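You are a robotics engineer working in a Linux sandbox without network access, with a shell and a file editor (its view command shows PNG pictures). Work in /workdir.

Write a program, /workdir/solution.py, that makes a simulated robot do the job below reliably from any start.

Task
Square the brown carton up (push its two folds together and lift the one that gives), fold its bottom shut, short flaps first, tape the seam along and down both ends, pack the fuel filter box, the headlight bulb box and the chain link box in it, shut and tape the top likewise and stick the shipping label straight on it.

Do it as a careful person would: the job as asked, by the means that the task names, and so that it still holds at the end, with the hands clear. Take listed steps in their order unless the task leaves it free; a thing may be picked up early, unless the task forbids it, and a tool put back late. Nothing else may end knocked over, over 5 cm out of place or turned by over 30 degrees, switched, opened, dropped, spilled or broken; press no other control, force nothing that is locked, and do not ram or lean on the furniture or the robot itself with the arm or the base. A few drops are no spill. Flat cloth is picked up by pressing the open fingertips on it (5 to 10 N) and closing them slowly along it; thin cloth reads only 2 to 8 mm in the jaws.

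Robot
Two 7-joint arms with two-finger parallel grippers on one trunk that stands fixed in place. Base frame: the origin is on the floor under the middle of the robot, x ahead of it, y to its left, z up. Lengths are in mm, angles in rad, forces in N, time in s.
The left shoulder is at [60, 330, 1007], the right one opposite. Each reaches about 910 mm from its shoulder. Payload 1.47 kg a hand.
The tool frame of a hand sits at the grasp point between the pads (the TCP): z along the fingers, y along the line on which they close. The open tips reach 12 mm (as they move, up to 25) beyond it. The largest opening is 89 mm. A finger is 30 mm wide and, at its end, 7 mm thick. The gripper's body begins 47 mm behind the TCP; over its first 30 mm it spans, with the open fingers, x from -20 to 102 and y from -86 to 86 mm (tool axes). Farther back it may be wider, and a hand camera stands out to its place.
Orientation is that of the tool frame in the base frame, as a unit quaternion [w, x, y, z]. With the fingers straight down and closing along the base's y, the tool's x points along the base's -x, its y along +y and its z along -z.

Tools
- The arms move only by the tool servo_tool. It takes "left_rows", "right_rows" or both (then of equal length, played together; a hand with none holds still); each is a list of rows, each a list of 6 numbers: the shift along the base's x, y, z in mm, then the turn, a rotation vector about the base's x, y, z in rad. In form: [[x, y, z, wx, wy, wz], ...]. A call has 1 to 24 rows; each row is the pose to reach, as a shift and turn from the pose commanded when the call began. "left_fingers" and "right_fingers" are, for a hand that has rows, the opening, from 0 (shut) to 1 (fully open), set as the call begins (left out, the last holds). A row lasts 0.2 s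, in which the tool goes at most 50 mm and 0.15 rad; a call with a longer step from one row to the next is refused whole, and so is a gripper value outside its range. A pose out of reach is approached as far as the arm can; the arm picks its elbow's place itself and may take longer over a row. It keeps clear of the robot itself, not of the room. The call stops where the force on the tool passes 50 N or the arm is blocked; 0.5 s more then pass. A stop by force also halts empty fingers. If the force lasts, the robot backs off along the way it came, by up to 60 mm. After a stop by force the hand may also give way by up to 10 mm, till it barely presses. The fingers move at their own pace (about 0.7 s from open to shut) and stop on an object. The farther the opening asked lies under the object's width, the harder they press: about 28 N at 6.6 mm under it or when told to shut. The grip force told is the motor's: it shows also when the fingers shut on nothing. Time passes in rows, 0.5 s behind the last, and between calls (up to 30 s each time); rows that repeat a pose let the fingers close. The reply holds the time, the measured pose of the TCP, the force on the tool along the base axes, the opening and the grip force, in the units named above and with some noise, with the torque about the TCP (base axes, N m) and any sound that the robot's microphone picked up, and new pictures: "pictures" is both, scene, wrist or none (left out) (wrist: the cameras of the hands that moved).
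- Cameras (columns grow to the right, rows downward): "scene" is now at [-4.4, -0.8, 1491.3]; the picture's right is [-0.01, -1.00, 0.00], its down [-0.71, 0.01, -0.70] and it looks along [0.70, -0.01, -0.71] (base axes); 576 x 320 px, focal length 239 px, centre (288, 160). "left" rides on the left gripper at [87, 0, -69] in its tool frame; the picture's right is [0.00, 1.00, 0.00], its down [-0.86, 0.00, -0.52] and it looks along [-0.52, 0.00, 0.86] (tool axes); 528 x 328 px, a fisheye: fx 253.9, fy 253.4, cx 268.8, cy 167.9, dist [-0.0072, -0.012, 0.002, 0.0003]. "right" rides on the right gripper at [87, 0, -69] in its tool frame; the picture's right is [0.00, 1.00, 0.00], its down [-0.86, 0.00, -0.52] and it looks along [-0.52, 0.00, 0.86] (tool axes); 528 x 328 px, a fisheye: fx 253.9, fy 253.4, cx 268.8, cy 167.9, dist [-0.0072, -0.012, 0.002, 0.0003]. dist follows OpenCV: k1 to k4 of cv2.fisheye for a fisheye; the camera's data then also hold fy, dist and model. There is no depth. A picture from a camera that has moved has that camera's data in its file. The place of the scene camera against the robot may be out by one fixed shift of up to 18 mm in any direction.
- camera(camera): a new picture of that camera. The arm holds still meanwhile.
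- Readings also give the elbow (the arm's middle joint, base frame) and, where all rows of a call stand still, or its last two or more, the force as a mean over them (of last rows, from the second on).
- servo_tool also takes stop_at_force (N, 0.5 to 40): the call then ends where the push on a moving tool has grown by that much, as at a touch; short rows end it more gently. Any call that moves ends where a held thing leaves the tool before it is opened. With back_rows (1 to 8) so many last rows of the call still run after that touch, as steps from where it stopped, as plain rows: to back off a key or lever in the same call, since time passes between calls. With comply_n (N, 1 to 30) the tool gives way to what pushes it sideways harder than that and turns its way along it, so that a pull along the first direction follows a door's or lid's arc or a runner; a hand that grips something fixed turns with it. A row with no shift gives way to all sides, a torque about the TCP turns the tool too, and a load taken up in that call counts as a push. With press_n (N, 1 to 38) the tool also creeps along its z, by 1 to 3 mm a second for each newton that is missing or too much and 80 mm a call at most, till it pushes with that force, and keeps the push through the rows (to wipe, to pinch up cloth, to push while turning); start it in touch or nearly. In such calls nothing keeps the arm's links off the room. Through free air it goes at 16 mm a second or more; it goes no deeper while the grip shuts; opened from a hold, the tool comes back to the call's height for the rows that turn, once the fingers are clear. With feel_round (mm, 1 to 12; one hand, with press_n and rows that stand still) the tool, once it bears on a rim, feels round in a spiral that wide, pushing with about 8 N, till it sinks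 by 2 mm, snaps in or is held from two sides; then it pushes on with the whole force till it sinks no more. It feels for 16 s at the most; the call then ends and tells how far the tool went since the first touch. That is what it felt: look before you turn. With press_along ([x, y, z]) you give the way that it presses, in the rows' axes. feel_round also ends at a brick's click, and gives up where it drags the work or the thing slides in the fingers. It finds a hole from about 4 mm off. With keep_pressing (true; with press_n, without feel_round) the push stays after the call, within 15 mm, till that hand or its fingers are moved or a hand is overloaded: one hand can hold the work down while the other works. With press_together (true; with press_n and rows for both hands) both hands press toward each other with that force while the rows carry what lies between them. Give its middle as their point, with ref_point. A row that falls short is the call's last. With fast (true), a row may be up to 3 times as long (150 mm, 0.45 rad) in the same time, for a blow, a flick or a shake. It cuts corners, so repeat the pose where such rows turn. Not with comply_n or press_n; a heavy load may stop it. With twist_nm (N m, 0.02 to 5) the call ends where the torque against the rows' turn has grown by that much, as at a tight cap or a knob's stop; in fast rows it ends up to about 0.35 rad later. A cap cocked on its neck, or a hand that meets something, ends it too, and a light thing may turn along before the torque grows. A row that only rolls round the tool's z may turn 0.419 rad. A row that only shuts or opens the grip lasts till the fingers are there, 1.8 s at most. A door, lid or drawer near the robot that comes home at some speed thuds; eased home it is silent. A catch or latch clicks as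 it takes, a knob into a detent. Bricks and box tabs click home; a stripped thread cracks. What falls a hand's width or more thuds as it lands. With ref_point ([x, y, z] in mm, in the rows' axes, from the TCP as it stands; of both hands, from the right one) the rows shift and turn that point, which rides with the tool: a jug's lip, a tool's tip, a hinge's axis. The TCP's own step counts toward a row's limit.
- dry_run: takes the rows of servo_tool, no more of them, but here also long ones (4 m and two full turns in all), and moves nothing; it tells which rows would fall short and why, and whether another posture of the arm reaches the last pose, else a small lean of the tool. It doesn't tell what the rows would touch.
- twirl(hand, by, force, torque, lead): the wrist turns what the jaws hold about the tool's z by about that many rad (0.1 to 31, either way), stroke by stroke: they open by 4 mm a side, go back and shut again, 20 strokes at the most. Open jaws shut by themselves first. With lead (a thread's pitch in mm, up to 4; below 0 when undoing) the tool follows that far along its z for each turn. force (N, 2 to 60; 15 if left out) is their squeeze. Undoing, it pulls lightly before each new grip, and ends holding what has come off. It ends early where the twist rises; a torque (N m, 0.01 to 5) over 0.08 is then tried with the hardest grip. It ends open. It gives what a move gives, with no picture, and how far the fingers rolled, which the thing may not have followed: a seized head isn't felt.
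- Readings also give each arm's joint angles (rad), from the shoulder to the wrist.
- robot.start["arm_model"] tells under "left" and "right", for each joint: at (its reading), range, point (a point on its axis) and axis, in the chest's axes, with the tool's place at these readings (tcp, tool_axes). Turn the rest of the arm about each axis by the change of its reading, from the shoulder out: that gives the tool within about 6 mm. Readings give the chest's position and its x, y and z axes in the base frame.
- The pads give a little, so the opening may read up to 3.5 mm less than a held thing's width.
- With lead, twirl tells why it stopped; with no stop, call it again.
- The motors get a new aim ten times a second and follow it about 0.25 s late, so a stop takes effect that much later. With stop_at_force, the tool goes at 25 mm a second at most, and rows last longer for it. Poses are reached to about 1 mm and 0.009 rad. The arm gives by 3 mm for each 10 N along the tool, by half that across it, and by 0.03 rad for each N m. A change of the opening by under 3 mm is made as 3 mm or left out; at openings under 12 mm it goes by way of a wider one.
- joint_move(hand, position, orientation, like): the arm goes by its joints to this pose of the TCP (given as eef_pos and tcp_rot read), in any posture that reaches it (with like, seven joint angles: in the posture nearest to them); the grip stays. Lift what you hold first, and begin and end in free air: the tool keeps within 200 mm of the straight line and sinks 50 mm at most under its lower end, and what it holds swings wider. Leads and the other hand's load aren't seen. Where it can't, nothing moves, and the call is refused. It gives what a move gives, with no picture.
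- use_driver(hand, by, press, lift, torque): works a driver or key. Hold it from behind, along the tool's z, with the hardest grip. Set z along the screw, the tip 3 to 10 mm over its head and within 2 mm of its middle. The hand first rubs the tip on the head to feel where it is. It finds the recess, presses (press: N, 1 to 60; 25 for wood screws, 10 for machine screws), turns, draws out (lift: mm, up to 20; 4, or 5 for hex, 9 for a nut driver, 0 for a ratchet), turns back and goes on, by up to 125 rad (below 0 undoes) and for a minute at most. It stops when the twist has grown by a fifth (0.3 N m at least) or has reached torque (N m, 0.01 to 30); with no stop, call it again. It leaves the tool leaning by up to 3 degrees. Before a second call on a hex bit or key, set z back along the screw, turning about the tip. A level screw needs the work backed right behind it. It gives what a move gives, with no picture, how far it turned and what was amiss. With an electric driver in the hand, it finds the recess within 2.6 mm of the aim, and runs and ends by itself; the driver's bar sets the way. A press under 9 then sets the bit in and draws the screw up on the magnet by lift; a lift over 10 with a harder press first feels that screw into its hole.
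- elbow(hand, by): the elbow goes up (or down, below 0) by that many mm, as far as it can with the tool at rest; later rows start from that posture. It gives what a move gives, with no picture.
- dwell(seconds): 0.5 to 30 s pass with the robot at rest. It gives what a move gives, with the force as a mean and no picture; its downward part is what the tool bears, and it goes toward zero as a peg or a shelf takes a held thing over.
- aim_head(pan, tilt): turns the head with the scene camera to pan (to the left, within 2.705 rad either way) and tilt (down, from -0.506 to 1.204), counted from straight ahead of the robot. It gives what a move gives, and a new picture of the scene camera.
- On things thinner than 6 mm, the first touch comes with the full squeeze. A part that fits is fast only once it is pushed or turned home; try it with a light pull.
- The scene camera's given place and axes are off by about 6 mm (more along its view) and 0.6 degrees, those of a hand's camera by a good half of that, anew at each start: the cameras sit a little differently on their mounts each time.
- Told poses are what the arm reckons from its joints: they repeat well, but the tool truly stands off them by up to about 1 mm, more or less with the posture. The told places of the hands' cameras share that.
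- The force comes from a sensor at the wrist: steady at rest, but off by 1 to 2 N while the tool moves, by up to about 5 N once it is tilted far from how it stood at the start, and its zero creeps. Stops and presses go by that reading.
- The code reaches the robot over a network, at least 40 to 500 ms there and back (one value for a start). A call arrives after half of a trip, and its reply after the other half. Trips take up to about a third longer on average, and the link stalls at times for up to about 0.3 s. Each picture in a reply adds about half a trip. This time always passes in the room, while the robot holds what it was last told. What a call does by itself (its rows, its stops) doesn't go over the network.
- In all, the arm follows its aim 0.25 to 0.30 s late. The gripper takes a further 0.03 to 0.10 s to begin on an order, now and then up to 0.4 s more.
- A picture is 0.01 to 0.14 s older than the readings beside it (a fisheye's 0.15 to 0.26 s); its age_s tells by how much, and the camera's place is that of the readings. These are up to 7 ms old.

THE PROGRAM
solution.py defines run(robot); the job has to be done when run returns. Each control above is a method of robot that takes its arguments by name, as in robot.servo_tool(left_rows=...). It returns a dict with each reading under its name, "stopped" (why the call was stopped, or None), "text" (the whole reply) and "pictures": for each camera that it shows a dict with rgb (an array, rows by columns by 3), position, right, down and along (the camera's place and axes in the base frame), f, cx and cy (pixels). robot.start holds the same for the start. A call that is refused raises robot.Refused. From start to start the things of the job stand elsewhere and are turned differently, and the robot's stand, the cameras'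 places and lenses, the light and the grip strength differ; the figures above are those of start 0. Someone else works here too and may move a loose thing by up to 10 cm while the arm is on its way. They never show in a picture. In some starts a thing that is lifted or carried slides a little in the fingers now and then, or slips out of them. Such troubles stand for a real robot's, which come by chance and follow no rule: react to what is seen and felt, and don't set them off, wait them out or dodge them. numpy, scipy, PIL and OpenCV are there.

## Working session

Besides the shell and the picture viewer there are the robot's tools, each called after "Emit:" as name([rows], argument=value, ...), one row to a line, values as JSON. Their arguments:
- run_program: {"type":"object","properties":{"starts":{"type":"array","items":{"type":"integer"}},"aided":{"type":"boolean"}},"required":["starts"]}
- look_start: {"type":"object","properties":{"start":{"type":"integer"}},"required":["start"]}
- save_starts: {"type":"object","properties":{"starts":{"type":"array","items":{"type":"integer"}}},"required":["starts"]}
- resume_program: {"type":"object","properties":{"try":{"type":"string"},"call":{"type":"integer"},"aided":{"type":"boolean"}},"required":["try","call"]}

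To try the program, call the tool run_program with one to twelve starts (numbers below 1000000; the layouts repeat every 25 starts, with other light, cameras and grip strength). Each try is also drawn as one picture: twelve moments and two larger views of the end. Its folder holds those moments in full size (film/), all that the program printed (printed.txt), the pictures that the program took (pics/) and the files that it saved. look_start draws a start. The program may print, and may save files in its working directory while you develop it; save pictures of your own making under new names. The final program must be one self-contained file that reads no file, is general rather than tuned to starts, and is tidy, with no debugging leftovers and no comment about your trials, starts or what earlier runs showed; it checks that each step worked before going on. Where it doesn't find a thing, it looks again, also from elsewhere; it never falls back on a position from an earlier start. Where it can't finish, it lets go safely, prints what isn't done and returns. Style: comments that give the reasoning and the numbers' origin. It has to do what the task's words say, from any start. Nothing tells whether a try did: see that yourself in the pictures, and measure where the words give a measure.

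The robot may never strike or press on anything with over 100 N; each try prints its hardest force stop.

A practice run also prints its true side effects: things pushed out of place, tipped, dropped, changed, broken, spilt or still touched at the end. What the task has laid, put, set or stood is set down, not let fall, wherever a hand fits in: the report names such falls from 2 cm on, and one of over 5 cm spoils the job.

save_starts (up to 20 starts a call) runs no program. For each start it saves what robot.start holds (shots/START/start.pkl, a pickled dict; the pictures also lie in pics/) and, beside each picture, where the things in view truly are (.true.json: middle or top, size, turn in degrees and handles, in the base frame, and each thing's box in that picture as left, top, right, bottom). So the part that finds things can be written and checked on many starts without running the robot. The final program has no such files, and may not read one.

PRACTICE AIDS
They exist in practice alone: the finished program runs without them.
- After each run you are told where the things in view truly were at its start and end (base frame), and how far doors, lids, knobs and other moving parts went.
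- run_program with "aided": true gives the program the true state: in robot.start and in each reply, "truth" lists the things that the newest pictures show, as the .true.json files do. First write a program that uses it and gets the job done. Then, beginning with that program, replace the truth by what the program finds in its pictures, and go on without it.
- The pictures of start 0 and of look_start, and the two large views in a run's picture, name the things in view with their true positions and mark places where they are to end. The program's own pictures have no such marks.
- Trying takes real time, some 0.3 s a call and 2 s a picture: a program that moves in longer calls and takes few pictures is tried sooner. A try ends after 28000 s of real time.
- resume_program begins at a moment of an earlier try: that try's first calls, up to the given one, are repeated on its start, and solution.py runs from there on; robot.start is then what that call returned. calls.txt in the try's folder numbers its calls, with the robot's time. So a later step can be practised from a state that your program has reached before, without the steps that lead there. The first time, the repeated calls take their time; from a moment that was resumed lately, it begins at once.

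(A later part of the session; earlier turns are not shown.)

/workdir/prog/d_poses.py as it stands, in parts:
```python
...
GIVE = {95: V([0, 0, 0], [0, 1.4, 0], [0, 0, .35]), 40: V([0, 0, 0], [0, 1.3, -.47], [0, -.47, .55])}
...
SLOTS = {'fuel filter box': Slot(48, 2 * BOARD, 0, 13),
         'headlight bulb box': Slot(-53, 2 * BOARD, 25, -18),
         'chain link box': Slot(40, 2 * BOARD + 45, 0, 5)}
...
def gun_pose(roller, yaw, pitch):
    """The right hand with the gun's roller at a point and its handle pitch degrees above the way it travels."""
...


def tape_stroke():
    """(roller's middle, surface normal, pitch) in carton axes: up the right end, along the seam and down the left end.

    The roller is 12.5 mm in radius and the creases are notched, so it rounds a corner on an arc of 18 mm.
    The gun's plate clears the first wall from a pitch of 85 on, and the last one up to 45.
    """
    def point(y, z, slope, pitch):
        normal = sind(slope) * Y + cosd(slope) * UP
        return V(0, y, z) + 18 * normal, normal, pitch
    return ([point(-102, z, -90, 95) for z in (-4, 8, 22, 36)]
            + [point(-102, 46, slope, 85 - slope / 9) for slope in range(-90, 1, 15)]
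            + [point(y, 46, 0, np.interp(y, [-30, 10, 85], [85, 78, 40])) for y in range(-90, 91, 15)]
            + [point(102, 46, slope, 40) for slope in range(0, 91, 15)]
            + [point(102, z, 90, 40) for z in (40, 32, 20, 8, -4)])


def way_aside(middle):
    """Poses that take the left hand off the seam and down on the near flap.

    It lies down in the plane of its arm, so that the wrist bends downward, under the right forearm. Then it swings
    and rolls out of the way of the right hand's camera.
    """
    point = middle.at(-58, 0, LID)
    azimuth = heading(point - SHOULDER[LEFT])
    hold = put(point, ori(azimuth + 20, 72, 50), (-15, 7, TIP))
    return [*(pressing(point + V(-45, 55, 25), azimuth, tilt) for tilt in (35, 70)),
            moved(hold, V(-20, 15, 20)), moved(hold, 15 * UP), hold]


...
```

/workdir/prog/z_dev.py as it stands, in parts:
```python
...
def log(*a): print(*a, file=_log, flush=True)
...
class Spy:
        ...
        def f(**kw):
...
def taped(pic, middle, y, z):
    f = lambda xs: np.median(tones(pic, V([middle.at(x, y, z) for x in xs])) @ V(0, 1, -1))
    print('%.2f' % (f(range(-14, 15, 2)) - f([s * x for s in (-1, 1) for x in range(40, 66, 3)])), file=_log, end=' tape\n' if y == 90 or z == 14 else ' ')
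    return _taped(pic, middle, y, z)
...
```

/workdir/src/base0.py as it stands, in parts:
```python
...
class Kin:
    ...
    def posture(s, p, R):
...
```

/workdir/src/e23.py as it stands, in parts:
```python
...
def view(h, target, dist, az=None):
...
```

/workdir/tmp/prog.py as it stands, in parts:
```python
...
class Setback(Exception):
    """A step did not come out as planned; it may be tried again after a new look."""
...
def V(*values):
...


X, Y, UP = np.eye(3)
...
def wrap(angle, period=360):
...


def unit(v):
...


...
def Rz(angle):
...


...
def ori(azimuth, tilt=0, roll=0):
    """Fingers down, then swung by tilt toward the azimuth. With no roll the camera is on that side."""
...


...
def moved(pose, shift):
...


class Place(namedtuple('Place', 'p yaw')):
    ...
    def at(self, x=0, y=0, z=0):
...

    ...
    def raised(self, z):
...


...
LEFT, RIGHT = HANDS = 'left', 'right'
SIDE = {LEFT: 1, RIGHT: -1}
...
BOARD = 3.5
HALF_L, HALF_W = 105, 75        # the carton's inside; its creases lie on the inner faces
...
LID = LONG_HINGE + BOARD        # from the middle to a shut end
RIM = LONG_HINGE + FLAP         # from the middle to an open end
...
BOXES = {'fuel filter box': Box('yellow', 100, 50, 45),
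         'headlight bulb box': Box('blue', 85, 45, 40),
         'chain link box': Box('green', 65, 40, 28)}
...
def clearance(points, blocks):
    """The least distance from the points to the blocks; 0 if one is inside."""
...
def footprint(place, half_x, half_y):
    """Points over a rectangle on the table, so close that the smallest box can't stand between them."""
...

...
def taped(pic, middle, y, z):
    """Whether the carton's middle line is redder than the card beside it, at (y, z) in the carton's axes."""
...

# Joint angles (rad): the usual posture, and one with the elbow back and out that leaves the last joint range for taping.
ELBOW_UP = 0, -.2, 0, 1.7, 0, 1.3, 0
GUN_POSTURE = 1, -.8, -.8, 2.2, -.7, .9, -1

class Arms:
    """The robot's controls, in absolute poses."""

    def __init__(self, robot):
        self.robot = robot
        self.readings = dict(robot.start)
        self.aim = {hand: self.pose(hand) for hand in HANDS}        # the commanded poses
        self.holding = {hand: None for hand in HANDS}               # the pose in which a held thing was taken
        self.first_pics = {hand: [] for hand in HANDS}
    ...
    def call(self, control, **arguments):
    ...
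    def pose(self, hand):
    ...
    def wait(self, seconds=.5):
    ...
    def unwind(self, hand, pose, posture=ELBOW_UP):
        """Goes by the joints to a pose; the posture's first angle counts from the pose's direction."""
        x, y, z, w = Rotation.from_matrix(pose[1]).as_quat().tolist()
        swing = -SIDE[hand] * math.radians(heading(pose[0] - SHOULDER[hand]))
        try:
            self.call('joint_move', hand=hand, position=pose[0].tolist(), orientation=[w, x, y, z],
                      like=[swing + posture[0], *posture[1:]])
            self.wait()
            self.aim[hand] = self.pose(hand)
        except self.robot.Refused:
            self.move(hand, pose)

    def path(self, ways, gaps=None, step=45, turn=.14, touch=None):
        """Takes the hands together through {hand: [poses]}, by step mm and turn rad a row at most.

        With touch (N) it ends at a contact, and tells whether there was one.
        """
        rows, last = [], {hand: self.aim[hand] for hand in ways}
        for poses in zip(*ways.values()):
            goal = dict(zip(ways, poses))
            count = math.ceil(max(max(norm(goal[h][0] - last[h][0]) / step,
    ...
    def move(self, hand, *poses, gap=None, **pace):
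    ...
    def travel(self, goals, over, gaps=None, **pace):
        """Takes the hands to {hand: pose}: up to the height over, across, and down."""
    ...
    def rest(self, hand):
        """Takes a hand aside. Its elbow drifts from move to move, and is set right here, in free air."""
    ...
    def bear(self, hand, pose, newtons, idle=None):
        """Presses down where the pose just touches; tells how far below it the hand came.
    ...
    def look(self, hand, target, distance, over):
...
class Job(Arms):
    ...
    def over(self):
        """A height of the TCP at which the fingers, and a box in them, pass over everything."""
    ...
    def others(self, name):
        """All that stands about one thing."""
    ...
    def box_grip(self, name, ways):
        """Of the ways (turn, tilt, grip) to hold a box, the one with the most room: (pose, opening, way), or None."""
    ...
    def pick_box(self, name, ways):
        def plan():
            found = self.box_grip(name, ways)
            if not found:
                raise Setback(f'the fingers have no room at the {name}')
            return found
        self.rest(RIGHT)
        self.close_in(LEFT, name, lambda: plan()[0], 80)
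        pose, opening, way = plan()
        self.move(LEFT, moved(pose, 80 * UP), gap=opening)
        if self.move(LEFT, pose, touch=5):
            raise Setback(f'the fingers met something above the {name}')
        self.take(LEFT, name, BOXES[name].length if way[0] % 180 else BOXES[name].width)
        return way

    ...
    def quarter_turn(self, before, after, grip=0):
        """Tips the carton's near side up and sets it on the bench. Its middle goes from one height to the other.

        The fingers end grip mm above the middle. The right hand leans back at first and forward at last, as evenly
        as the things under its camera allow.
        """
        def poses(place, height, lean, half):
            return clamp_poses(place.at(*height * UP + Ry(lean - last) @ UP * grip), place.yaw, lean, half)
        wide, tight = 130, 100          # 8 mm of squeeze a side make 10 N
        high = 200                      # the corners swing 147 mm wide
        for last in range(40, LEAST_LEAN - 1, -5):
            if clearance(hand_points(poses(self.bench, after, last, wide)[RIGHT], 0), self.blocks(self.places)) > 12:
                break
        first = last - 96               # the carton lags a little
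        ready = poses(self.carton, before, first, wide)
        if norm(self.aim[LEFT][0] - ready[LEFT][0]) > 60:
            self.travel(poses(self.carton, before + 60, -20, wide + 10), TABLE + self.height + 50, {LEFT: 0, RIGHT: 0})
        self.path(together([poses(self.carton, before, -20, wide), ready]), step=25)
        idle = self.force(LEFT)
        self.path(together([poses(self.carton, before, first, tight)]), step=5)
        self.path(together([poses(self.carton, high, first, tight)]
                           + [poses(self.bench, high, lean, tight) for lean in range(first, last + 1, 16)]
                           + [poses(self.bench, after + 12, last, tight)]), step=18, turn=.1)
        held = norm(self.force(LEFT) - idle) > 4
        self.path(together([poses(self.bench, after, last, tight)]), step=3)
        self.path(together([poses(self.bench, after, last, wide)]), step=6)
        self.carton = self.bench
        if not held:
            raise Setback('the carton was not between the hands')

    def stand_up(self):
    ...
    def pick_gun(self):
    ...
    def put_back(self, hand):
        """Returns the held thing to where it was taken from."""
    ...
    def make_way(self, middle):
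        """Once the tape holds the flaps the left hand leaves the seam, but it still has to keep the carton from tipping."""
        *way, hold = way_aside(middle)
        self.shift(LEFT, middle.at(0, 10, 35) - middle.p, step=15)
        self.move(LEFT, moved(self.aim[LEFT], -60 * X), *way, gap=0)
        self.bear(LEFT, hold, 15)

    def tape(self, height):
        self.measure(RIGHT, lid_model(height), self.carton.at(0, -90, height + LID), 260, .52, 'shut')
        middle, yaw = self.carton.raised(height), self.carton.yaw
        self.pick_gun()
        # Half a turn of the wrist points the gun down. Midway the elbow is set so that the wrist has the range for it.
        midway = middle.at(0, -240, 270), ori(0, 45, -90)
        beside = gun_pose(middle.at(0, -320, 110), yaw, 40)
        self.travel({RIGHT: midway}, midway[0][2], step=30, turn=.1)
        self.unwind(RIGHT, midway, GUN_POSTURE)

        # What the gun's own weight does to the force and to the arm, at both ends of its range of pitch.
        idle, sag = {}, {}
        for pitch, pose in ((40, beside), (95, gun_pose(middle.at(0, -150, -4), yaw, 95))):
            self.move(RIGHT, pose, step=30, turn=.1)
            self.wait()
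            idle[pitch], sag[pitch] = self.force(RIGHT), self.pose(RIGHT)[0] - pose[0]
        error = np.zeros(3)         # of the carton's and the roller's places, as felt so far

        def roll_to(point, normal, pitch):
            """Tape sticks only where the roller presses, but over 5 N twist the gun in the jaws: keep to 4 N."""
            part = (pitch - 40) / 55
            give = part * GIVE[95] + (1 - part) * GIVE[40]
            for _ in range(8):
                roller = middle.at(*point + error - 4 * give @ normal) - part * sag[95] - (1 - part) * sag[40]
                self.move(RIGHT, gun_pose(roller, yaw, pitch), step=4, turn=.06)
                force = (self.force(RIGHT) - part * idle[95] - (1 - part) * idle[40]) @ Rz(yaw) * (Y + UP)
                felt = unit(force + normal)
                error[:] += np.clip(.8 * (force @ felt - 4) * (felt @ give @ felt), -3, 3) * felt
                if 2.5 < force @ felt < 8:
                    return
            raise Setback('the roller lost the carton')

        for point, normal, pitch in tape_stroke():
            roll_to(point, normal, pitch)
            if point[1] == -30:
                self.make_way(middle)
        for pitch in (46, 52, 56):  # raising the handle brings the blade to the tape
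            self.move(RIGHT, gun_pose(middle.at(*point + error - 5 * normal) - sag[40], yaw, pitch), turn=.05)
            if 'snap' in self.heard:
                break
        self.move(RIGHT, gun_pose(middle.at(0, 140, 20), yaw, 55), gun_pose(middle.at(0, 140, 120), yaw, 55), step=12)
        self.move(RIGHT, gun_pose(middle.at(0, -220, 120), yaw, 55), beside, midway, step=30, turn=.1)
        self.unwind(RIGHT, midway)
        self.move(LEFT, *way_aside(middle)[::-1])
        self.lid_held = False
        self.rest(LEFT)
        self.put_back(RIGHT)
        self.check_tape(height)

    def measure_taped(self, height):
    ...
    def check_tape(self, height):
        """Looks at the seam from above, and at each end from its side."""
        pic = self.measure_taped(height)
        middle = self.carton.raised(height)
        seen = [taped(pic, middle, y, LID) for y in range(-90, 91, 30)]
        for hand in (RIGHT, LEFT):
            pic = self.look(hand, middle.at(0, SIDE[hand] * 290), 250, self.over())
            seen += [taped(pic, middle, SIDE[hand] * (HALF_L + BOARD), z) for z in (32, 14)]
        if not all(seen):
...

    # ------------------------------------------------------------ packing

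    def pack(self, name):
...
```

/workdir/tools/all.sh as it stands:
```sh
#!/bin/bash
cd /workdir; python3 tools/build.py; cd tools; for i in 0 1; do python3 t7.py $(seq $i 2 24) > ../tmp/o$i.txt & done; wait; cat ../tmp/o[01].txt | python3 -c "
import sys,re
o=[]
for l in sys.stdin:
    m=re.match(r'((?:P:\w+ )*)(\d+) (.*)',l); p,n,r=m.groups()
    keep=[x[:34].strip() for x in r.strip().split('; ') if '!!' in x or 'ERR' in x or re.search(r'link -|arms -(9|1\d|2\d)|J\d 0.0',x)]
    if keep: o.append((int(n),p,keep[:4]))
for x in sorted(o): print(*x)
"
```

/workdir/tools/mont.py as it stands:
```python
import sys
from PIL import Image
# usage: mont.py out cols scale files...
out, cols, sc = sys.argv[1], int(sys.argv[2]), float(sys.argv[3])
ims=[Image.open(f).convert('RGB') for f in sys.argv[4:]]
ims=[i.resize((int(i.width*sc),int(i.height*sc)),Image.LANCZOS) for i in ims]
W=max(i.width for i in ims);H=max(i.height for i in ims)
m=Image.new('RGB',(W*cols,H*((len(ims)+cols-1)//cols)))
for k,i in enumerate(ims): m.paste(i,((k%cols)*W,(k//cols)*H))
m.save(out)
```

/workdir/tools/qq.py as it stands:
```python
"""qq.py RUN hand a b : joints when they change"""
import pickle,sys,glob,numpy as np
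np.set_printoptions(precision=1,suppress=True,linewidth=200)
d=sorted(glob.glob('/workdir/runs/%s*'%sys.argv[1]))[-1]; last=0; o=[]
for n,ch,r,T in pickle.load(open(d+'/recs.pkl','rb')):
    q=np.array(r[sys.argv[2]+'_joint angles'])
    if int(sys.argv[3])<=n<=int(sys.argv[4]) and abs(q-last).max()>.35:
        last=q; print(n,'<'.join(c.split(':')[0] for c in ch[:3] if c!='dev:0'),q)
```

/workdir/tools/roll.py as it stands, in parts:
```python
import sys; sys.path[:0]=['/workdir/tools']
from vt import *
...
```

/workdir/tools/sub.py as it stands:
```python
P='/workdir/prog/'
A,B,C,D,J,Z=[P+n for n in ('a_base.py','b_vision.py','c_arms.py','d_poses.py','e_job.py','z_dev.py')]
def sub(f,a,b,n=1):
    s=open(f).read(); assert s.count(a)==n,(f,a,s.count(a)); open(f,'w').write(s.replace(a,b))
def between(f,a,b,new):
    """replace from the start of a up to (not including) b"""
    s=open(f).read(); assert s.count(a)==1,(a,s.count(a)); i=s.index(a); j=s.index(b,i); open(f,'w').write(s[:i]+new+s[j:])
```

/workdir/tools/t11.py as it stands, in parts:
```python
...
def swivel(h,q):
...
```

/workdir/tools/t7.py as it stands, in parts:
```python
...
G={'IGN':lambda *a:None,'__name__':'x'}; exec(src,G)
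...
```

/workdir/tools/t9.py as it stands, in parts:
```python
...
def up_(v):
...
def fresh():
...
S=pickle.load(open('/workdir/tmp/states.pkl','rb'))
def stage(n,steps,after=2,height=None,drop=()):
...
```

```bash
cd /workdir && grep -h "match" runs/052*/log.txt | awk '{split($NF,a,","); if ($0 !~ /^\./ && a[1]*a[1]+a[2]*a[2]>400) print}' | cut -c1-80 | head -20
cat > tmp/ed.py <<'E'
import sys; sys.path.insert(0,'/workdir/tools')
from sub import *
between(C,"# Joint angles (rad): the usual","class Arms",'''# Joint angles (rad): the usual posture, and those for taping. The right elbow out leaves the last joint its range,
# and the left elbow back lets the right forearm pass.
ELBOW_UP = 0, -.2, 0, 1.7, 0, 1.3, 0
ELBOW_OUT = 1, -.8, -.8, 2.2, -.7, .9, -1
ELBOW_BACK = .95, .6, -.75, 2.2, .7, -.7, -.9


''')
between(C,"        try:\n            self.call('joint_move'","    def path(",'''        for _ in range(2):
            try:
                self.call('joint_move', hand=hand, position=pose[0].tolist(), orientation=[w, x, y, z],
                          like=[swing + posture[0], *posture[1:]])
                break
            except self.robot.Refused:      # the joints' way would swing too wide: get nearer first
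                self.move(hand, pose)
                self.call('elbow', hand=hand, by=200)
        self.wait()
        self.aim[hand] = self.pose(hand)

''')
sub(J,"""        self.move(LEFT, moved(self.aim[LEFT], -60 * X), *way, gap=0)
        self.bear(LEFT, hold, 15)
""","""        self.move(LEFT, moved(self.aim[LEFT], -60 * X), *way, gap=0)
        self.unwind(LEFT, way[-1], ELBOW_BACK)
        self.move(LEFT, moved(hold, 12 * UP))
        self.bear(LEFT, hold, 15)
""")
sub(D,"moved(hold, V(-20, 15, 20)), moved(hold, 15 * UP), hold]","moved(hold, V(-20, 15, 25)), hold]")
sub(J,"""        self.pick_gun()
""","""        self.rest(RIGHT)
        self.pick_gun()
""")
sub(J,"""        midway = middle.at(0, -240, 270), ori(0, 45, -90)
        beside = gun_pose(middle.at(0, -320, 110), yaw, 40)
        self.travel({RIGHT: midway}, midway[0][2], step=30, turn=.1)
        self.unwind(RIGHT, midway, GUN_POSTURE)
""","""        midway = self.carton.at(0, -310, 265), ori(0, 45, -90)
        beside = midway[0], gun_pose(middle.p, yaw, 40)[1]
        lifted = self.aim[RIGHT]
        self.move(RIGHT, midway, step=30, turn=.1)
        self.unwind(RIGHT, midway, ELBOW_OUT)
""")
sub(J,"(95, gun_pose(middle.at(0, -150, -4), yaw, 95))","(95, gun_pose(middle.at(0, -150, -10), yaw, 95))")
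between(J,'''            """Tape sticks only where''',"        for point, normal, pitch in tape_stroke",'''            """Tape takes hold from 4 N on. On the walls the lever is long, and much more would pry the jaws open."""
            newtons = 5.3 + 2.2 * normal[2]
            part = (pitch - 40) / 55
            give = part * GIVE[95] + (1 - part) * GIVE[40]
            for _ in range(8):
                roller = middle.at(*point + error - newtons * give @ normal) - part * sag[95] - (1 - part) * sag[40]
                self.move(RIGHT, gun_pose(roller, yaw, pitch), step=4, turn=.06)
                force = (self.force(RIGHT) - part * idle[95] - (1 - part) * idle[40]) @ Rz(yaw) * (Y + UP)
                felt = unit(force + normal)
                excess = force @ felt - newtons
                error[:] += np.clip(.7 * excess * (felt @ give @ felt), -3, 3) * felt
                if force @ felt > 4.4 and excess < 4:
                    return
            raise Setback('the roller lost the carton')

''')
sub(J,"""gun_pose(middle.at(0, 140, 120), yaw, 55), step=12)
        self.move(RIGHT, gun_pose(middle.at(0, -220, 120), yaw, 55), beside, midway, step=30, turn=.1)
        self.unwind(RIGHT, midway)
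        self.move(LEFT, *way_aside(middle)[::-1])
        self.lid_held = False
        self.rest(LEFT)
        self.put_back(RIGHT)
""","""gun_pose(middle.at(0, 135, 100), yaw, 55), step=12)
        self.move(RIGHT, *(gun_pose(middle.at(0, y, 110), yaw, pitch) for y, pitch in ((-170, 55), (-250, 95))),
                  gun_pose(self.carton.at(0, -260, 70), yaw, 95), midway, step=30, turn=.1)
        self.unwind(RIGHT, midway)
        self.move(RIGHT, lifted, step=30, turn=.1)
        self.put_back(RIGHT)
        self.move(LEFT, *way_aside(middle)[::-1])
        self.lid_held = False
""")
sub(D,"for z in (-4, 8, 22, 36)]","for z in (-10, 0, 12, 24, 36)]")
sub(D,"for z in (40, 32, 20, 8, -4)])","for z in (40, 32, 22, 11, 0, -10)])")
sub(J,"""        self.carton = self.bench
        if not held:""","""        self.carton = self.bench
        for hand in HANDS:
            self.rest(hand)
        if not held:""")
sub(J,"""        if norm(self.aim[LEFT][0] - ready[LEFT][0]) > 60:
            self.travel(poses""","""        self.travel(poses""")
between(J,'''        """Looks at the seam from above, and at each end''',"    # ------------------------------------------------------------ packing",'''        """Looks at the seam from above and from both ends, as glare hides the tape in any one view."""
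        pics = [self.measure_taped(height)]
        middle, tails = self.carton.raised(height), []
        for hand in (RIGHT, LEFT):
            pics.append(self.look(hand, middle.at(0, SIDE[hand] * 290), 250, self.over()))
            tails += [taped(pics[-1], middle, SIDE[hand] * (HALF_L + BOARD), z) for z in (36, 18)]
        seam = [any(taped(pic, middle, y, LID) for pic in pics) for y in range(-90, 91, 30)]
        if not all(seam + tails):
            raise Setback('the tape does not run along the seam and down both ends')

''')
sub(Z,"y == 90 or z == 14","z == 18")
E
python3 tmp/ed.py; tools/all.sh
```

```text
 # match flat carton 0.71 521.4,-227.4 -27.9 moved -31.3,-37.9
 # match flat carton 0.76 414.7,-248.9 3.2 moved -27.9,1.1
 # match label 0.57 895.6,-117.9 -27.1 moved -44.4,6.1
 # match label 0.59 964.1,-171.5 -27.6 moved 24.1,-35.5
 # match flat carton 0.72 609.2,-359.8 -1.0 moved -39.0,0.0
 # match flat carton 0.72 495.0,-255.1 -91.3 moved 0.8,-32.3
 # match flat carton 0.70 518.2,-277.0 -58.0 moved 23.2,-21.8
 # match flat carton 0.71 496.3,-309.9 -58.3 moved -21.9,-33.0
 # match flat carton 0.70 518.3,-315.3 -21.9 moved 22.0,-5.4
 # match flat carton 0.72 507.5,-336.8 -22.6 moved -10.9,-21.4
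 # match flat carton 0.72 419.4,-211.7 4.6 moved -48.4,1.1
19  ['4:tape:1176 rJ7 0.057', '10:tape:1176 rJ7 0.085']
22  ['4:tape:1176 rJ7 0.064']
```

```bash
cd /workdir/tools && cat > a.py <<'E'
from t11 import *
for n in (19,22,21,0):
  for st,h in ((4,RIM+LID),(10,2*LID)):
    j=stage(n,(st,),height=h); T=[t[0][RIGHT] for t in j.robot.trace]; q7=V(*[q[6] for q in T])
    idx=[i for i in range(1,len(T)-1) if q7[i]<-2.6 and q7[i]==q7[max(i-8,0):i+8].min() and q7[i]<q7[i-1]]
    print(n,st,[(i,'%.2f'%q7[i],K[RIGHT].fk(T[i])[0].round()[1:].tolist(),round(swivel(RIGHT,T[i]))) for i in idx],'J4 %.2f'%max(q[3] for q in T))
E
python3 a.py
```

```text
19 4 [(78, '-2.84', [-485.0, 1088.0], 60), (148, '-2.68', [-393.0, 1167.0], 66), (578, '-3.00', [-530.0, 1231.0], 83)] J4 2.73
19 10 [(79, '-2.78', [-496.0, 1055.0], 57), (115, '-2.61', [-393.0, 1061.0], 65), (125, '-2.61', [-393.0, 1073.0], 65), (135, '-2.62', [-393.0, 1085.0], 66), (146, '-2.62', [-393.0, 1095.0], 66), (584, '-2.97', [-540.0, 1067.0], 83)] J4 2.77
22 4 [(77, '-2.81', [-485.0, 1088.0], 56), (149, '-2.67', [-393.0, 1167.0], 63), (577, '-2.99', [-530.0, 1231.0], 80)] J4 2.67
22 10 [(79, '-2.73', [-485.0, 1052.0], 55), (145, '-2.61', [-393.0, 1095.0], 63), (583, '-2.95', [-540.0, 1067.0], 80)] J4 2.72
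21 4 [(78, '-2.65', [-446.0, 1084.0], 48), (578, '-2.84', [-480.0, 1231.0], 79)] J4 2.70
21 10 [(578, '-2.79', [-480.0, 1159.0], 80)] J4 2.72
0 4 [(581, '-2.83', [-480.0, 1231.0], 71)] J4 2.48
0 10 [(581, '-2.77', [-480.0, 1159.0], 71)] J4 2.51
```

```bash
cd /workdir && cat > tmp/ed.py <<'E'
import sys; sys.path.insert(0,'/workdir/tools')
from sub import *
sub(J,"((-170, 55), (-250, 95))","((-100, 60), (-190, 120))")
sub(J,"gun_pose(self.carton.at(0, -260, 70), yaw, 95)","gun_pose(self.carton.at(0, -190, 110), yaw, 120)")
E
python3 tmp/ed.py; python3 tools/build.py 4 10 052_start69; cd tools; python3 a.py | cut -c1-150
```

```text
resume try 052_start69 call 121
19 4 [(78, '-2.84', [-485.0, 1088.0], 60), (148, '-2.68', [-393.0, 1167.0], 66), (584, '-2.99', [-549.0, 1068.0], 89)] J4 2.73
19 10 [(79, '-2.78', [-496.0, 1055.0], 57), (115, '-2.61', [-393.0, 1061.0], 65), (125, '-2.61', [-393.0, 1073.0], 65), (135, '-2.62', [-393.0, 1085.0
22 4 [(77, '-2.81', [-485.0, 1088.0], 56), (149, '-2.67', [-393.0, 1167.0], 63), (583, '-2.98', [-549.0, 1068.0], 87)] J4 2.67
22 10 [(79, '-2.73', [-485.0, 1052.0], 55), (145, '-2.61', [-393.0, 1095.0], 63), (582, '-2.95', [-549.0, 1068.0], 90)] J4 2.72
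21 4 [(78, '-2.65', [-446.0, 1084.0], 48), (584, '-2.83', [-499.0, 1068.0], 87)] J4 2.70
21 10 [(581, '-2.80', [-499.0, 1068.0], 90)] J4 2.72
0 4 [(587, '-2.80', [-499.0, 1068.0], 79)] J4 2.48
0 10 [(584, '-2.78', [-499.0, 1068.0], 82)] J4 2.51
```

```bash
cd /workdir && cat > tmp/ed.py <<'E'
import sys; sys.path.insert(0,'/workdir/tools')
from sub import *
between(J,"        self.move(RIGHT, *(gun_pose(middle.at(0, y, 110)","        self.put_back(RIGHT)\n        self.move(LEFT","""        self.move(RIGHT, gun_pose(middle.at(0, -100, 110), yaw, 60), (middle.at(0, -280, 290), midway[1]), step=30, turn=.1)
        self.unwind(RIGHT, self.aim[RIGHT])
        self.move(RIGHT, midway, lifted, step=30, turn=.1)
""")
E
python3 tmp/ed.py; python3 tools/build.py 4 10 052_start69; cd tools; python3 a.py | cut -c1-150
```

```text
resume try 052_start69 call 121
19 4 [(78, '-2.84', [-485.0, 1088.0], 60), (148, '-2.68', [-393.0, 1167.0], 66)] J4 2.73
19 10 [(79, '-2.78', [-496.0, 1055.0], 57), (115, '-2.61', [-393.0, 1061.0], 65), (125, '-2.61', [-393.0, 1073.0], 65), (135, '-2.62', [-393.0, 1085.0
22 4 [(77, '-2.81', [-485.0, 1088.0], 56), (149, '-2.67', [-393.0, 1167.0], 63)] J4 2.67
22 10 [(79, '-2.73', [-485.0, 1052.0], 55), (145, '-2.61', [-393.0, 1095.0], 63)] J4 2.72
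21 4 [(78, '-2.65', [-446.0, 1084.0], 48)] J4 2.70
21 10 [] J4 2.72
0 4 [] J4 2.48
0 10 [] J4 2.51
```

Emit:
resume_program(try="052_start69", call=121, aided=true)

```text
start 69: the program ran to its end; ended at 510 s after 137 calls; force stops 0; side effects: lot filter is still touched; picture: runs/053_start69/film.png
truly, at the start (base frame, mm): fuel filter box middle [417.0, 31.0, 822.0], turned 71.0 degrees; brown carton inside top [573.0, -183.0, 879.0], turned 178.0 degrees; headlight bulb box middle [509.0, 210.0, 820.0], turned -88.0 degrees; chain link box middle [528.0, 103.0, 814.0], turned 6.0 degrees; shipping label middle [536.0, -18.0, 875.0], turned -96.0 degrees; brown carton back wall middle [422.0, -220.0, 811.0], turned to 178.0 degrees (shut 90.0, open 0.0); label stand middle [553.0, -20.0, 837.0], turned -96.0 degrees; brown carton back top flap middle [419.0, -307.0, 811.0], turned to 0.0 degrees (shut 90.0, open 0.0); brown carton back bottom flap middle [424.0, -134.0, 811.0], turned to 0.0 degrees (shut 90.0, open 0.0); brown carton right bottom flap middle [394.0, -137.0, 804.0], turned to -0.0 degrees (shut 90.0, open 0.0); brown carton front top flap middle [569.0, -311.0, 802.0], turned to -0.0 degrees (shut 90.0, open 0.0); brown carton left wall middle [601.0, -226.0, 808.0], turned to 2.0 degrees (shut 90.0, open 0.0); brown carton front bottom flap middle [574.0, -139.0, 802.0], turned to -0.0 degrees (shut 90.0, open 0.0); brown carton left top flap middle [599.0, -308.0, 808.0], turned to 0.0 degrees (shut 90.0, open 0.0); brown carton left bottom flap middle [604.0, -143.0, 808.0], turned to 0.0 degrees (shut 90.0, open 0.0)
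truly, at the end (base frame, mm): brown carton middle [520.0, -226.0, 850.0], turned -90.0 degrees; fuel filter box middle [429.0, -24.0, 822.0], turned 71.0 degrees; headlight bulb box middle [509.0, 210.0, 820.0], turned -88.0 degrees; chain link box middle [528.0, 103.0, 814.0], turned 6.0 degrees; shipping label middle [536.0, -18.0, 875.0], turned -96.0 degrees; brown carton left wall middle [442.0, -122.0, 850.0], turned to 87.8 degrees (shut 90.0, open 0.0); label stand middle [553.0, -20.0, 837.0], turned -96.0 degrees; brown carton left top flap middle [443.0, -122.0, 933.0], turned to 0.0 degrees (shut 90.0, open 0.0); brown carton left bottom flap middle [444.0, -160.0, 806.0], turned to 89.7 degrees (shut 90.0, open 0.0); brown carton back wall middle [366.0, -232.0, 851.0], turned to 92.2 degrees (shut 90.0, open 0.0); brown carton back bottom flap middle [404.0, -232.0, 802.0], turned to 89.6 degrees (shut 90.0, open 0.0); brown carton front bottom flap middle [481.0, -226.0, 802.0], turned to 89.9 degrees (shut 90.0, open 0.0); brown carton back top flap middle [368.0, -232.0, 937.0], turned to 1.3 degrees (shut 90.0, open 0.0); brown carton front top flap middle [520.0, -226.0, 936.0], turned to 0.6 degrees (shut 90.0, open 0.0); brown carton right top flap middle [444.0, -336.0, 933.0], turned to -0.0 degrees (shut 90.0, open 0.0); red tape gun middle [576.0, -655.0, 829.0], turned 5.0 degrees
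truly, parts that move: brown carton back wall turns from 90 (shut) to 0 (open) degrees: 178 at the start, 45 to 178 on the way, 92.2 at the end; brown carton back top flap turns from 90 (shut) to 0 (open) degrees: 0 at the start, -0.8 to 3.8 on the way, 1.3 at the end; brown carton back bottom flap turns from 90 (shut) to 0 (open) degrees: 0 at the start, 0 to 90.3 on the way, 89.6 at the end; brown carton right bottom flap turns from 90 (shut) to 0 (open) degrees: -0 at the start, -0.1 to 90.6 on the way, 89.7 at the end; brown carton front top flap turns from 90 (shut) to 0 (open) degrees: -0 at the start, -1 to 15.7 on the way, 0.6 at the end; brown carton left wall turns from 90 (shut) to 0 (open) degrees: 2 at the start, 2 to 135 on the way, 87.8 at the end; brown carton front bottom flap turns from 90 (shut) to 0 (open) degrees: -0 at the start, -0 to 90.3 on the way, 89.9 at the end; brown carton left top flap turns from 90 (shut) to 0 (open) degrees: 0 at the start, 0 to 0 on the way, 0 at the end
SETBACK pack the fuel filter box the fingers met something above the fuel filter box
```

```bash
cd /workdir && cat > tools/sum.sh <<'E'
#!/bin/bash
# usage: sum.sh RUNPREFIX : only trouble lines
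for d in /workdir/runs/$1*; do echo "== ${d##*/} $(grep -c . $d/calls.txt) calls; $(grep '== ' $d/log.txt | tail -1)"; grep '!\|thud\|Traceback\|Error' $d/log.txt | grep -v '^ [0-9]* \(square\|fold\|make_way\).*left the tool' | sed 's/; the commanded pose.*//; s/ b[bt]f[0-9]* .*\( C [0-9]\)/\1/' | cut -c1-${W:-170} | head -${N:-12}; done; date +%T
E
chmod +x tools/sum.sh; tools/sum.sh 053; cd tools; python3 coll.py 053; python3 tails.py 053
```

```text
== 053_start69 258 calls; == STEP 6 pack the fuel filter box call 244 485s
 206 tape:1180   L[339,-175,1038|F 1.0,0.2,0.6|g0] !short 9 q 0.3,-0.1,0.8,2.2,0.0,0.4,0.0   
 221 quarter_turn:1028   L[432,-100,934|F 0.1,9.5,2.5|g0] R[435,-359,931|F 0.3,-8.5,0.2|g0] !q 0.6,-0.7,-1.2,2.8,1.0,0.7,-1.7 C 369,-228,925 y-89 t90  
 233 quarter_turn:1026   L[413,-75,887|F 0.5,0.4,0.6|g0] R[414,-383,884|F 0.8,0.1,0.2|g0] !q 0.7,-0.7,-1.5,2.8,0.9,0.7,-1.9   
 234 quarter_turn:1028   L[416,-100,887|F 1.0,9.6,1.6|g0] R[415,-359,884|F 0.4,-9.0,-0.3|g0] !q 0.7,-0.7,-1.4,2.8,0.9,0.6,-1.9 C 443,-226,955 y-89 t180  
!! SETBACK pack the fuel filter box the fingers met something above the fuel filter box
05:15:03
start69 ((119, 'cam', 'cam', 310, 'fore6', 'cam'), 169) ((149, 'hand2', 'cam', 156, 'fore1', 'fore4'), 192) ((423, 'cam', 'fore4', 554, 'fore6', 'elb'), 206)
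```

```bash
cd /workdir && cat > tools/tr.py <<'E'
"""tr.py RUN name hand a b : truth track"""
import pickle,sys,glob,numpy as np
np.set_printoptions(precision=1,suppress=True,linewidth=200)
d=sorted(glob.glob('/workdir/runs/%s*'%sys.argv[1]))[-1]; h=sys.argv[3]
for n,ch,r,T in pickle.load(open(d+'/recs.pkl','rb')):
    if int(sys.argv[4])<=n<=int(sys.argv[5]):
        t=[v for k,v in T.items() if sys.argv[2] in k]
        print(n,'%.1f'%r['clock'],'<'.join(c.split(':')[0] for c in ch[:2] if c!='dev:0'),np.round(r[h+'_eef_pos']).astype(int),np.array(r[h+'_force']),r[h+'_finger_gap'],t and (np.round(t[0]['centre']).astype(int).tolist(),t[0]['yaw'],t[0]['tilt']) or '',r['text'].split('heard:')[1].split('\n')[0] if 'heard:' in r['text'] else '')
E
python3 tools/tr.py 053 fuel left 246 258; grep match runs/053*/log.txt | tail -3; cp tmp/m.png tmp/m1.png; python3 tools/mont.py tmp/m2.png 3 1 $(ls runs/053*/pics/*.png | sort -V | tail -3); python3 -c "
import cv2,numpy as np
a,b=cv2.imread('tmp/m1.png'),cv2.imread('tmp/m2.png'); w=min(a.shape[1],b.shape[1]); cv2.imwrite('tmp/m.png',np.vstack([a[:,:w],b[:,:w]]))"
```

```text
246 489.1 wait<picture [ 450  259 1130] [ 0.5 -0.1  0.4] 0.0 ([417, 31, 822], 71.0, 0) 
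247 489.1 picture<look [ 450  259 1130] [ 0.5 -0.1  0.4] 0.0 ([417, 31, 822], 71.0, 0) 
248 492.8 travel<rest [ 450  260 1130] [0.4 0.3 0.8] 0.0 ([417, 31, 822], 71.0, 0) 
249 493.7 unwind<rest [ 450  260 1130] [0.6 0.1 0.8] 0.0 ([417, 31, 822], 71.0, 0) 
250 494.9 wait<unwind [ 450  260 1130] [0.5 0.2 0.6] 0.0 ([417, 31, 822], 71.0, 0) 
251 500.1 travel<close_in [410  17 930] [0.1 0.3 0.1] 88.8 ([417, 31, 822], 71.0, 0) 
252 501.2 wait<picture [410  17 930] [0.  0.3 0. ] 88.8 ([417, 31, 822], 71.0, 0) 
253 501.2 picture<close_in [410  17 930] [0.  0.3 0. ] 88.8 ([417, 31, 822], 71.0, 0) 
254 502.9 pick_box<pack [416  21 930] [ 0.1  0.2 -0.2] 73.9 ([417, 31, 822], 71.0, 0) 
255 506.9 pick_box<pack [415  21 862] [-0.6  0.4  1.8] 73.9 ([429, -24, 822], 71.0, 0) 
256 506.9  [415  21 862] [-0.6  0.4  1.8] 73.9 ([429, -24, 822], 71.0, 0) 
257 506.9  [415  21 862] [-0.6  0.4  1.8] 73.9 ([429, -24, 822], 71.0, 0) 
 # match carton 0.68 443.0,-230.7 0.4 moved 0.8,-1.5
 # match carton 0.79 443.7,-230.0 1.6 moved 3.7,0.0
 # match fuel filter box 0.77 419.3,32.6 71.0 moved 4.6,4.2
```

View /workdir/tmp/m.png

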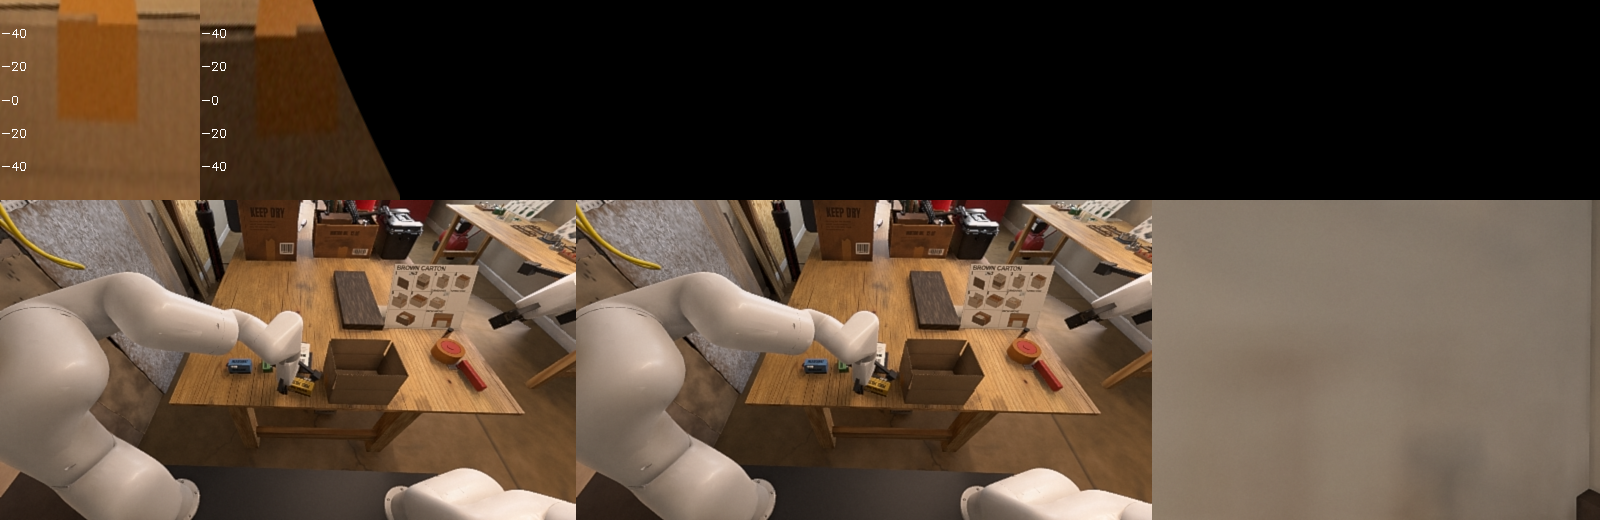

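```bash
cd /workdir; cd tools; cat > t14.py <<'E'
from t9 import *
rng=np.random.default_rng(0); from collections import Counter; c=Counter()
for n in range(25):
  for k,name in enumerate(BOXES):
    for i in range(8):
        j=fresh(); j.__dict__.update(up_(S[n,2])); j.height=LID+RIM
        for d in list(BOXES)[:k]: j.places.pop(d)
        p=j.places[name]; p=G['Place'](p.p+Rz(rng.uniform(0,360))@X*rng.uniform(40,100),p.yaw); b=BOXES[name]
        if clearance(footprint(p,b.length/2,b.width/2),j.others(name))<10 or p.p[0]<j.near_edge+40: continue
        j.places[name]=p; s=SLOTS[name]
        r='direct' if j.box_grip(name,[(t,s.tilt,s.grip) for t in (0,180)]) else 'park' if j.box_grip(name,list(itertools.product((0,90,180,270),(0,20,40),(0,-15)))) else 'none'
        c[name[:4],r]+=1
        if r=='none': print(n,name[:4],p.p[:2].round(),round(wrap(p.yaw,180)),end='; ')
print(sorted(c.items()))
E
python3 t14.py
```

```text
16 head [487. -21.] 3; [(('chai', 'direct'), 147), (('chai', 'park'), 6), (('fuel', 'direct'), 104), (('fuel', 'park'), 15), (('head', 'direct'), 117), (('head', 'none'), 1)]
```

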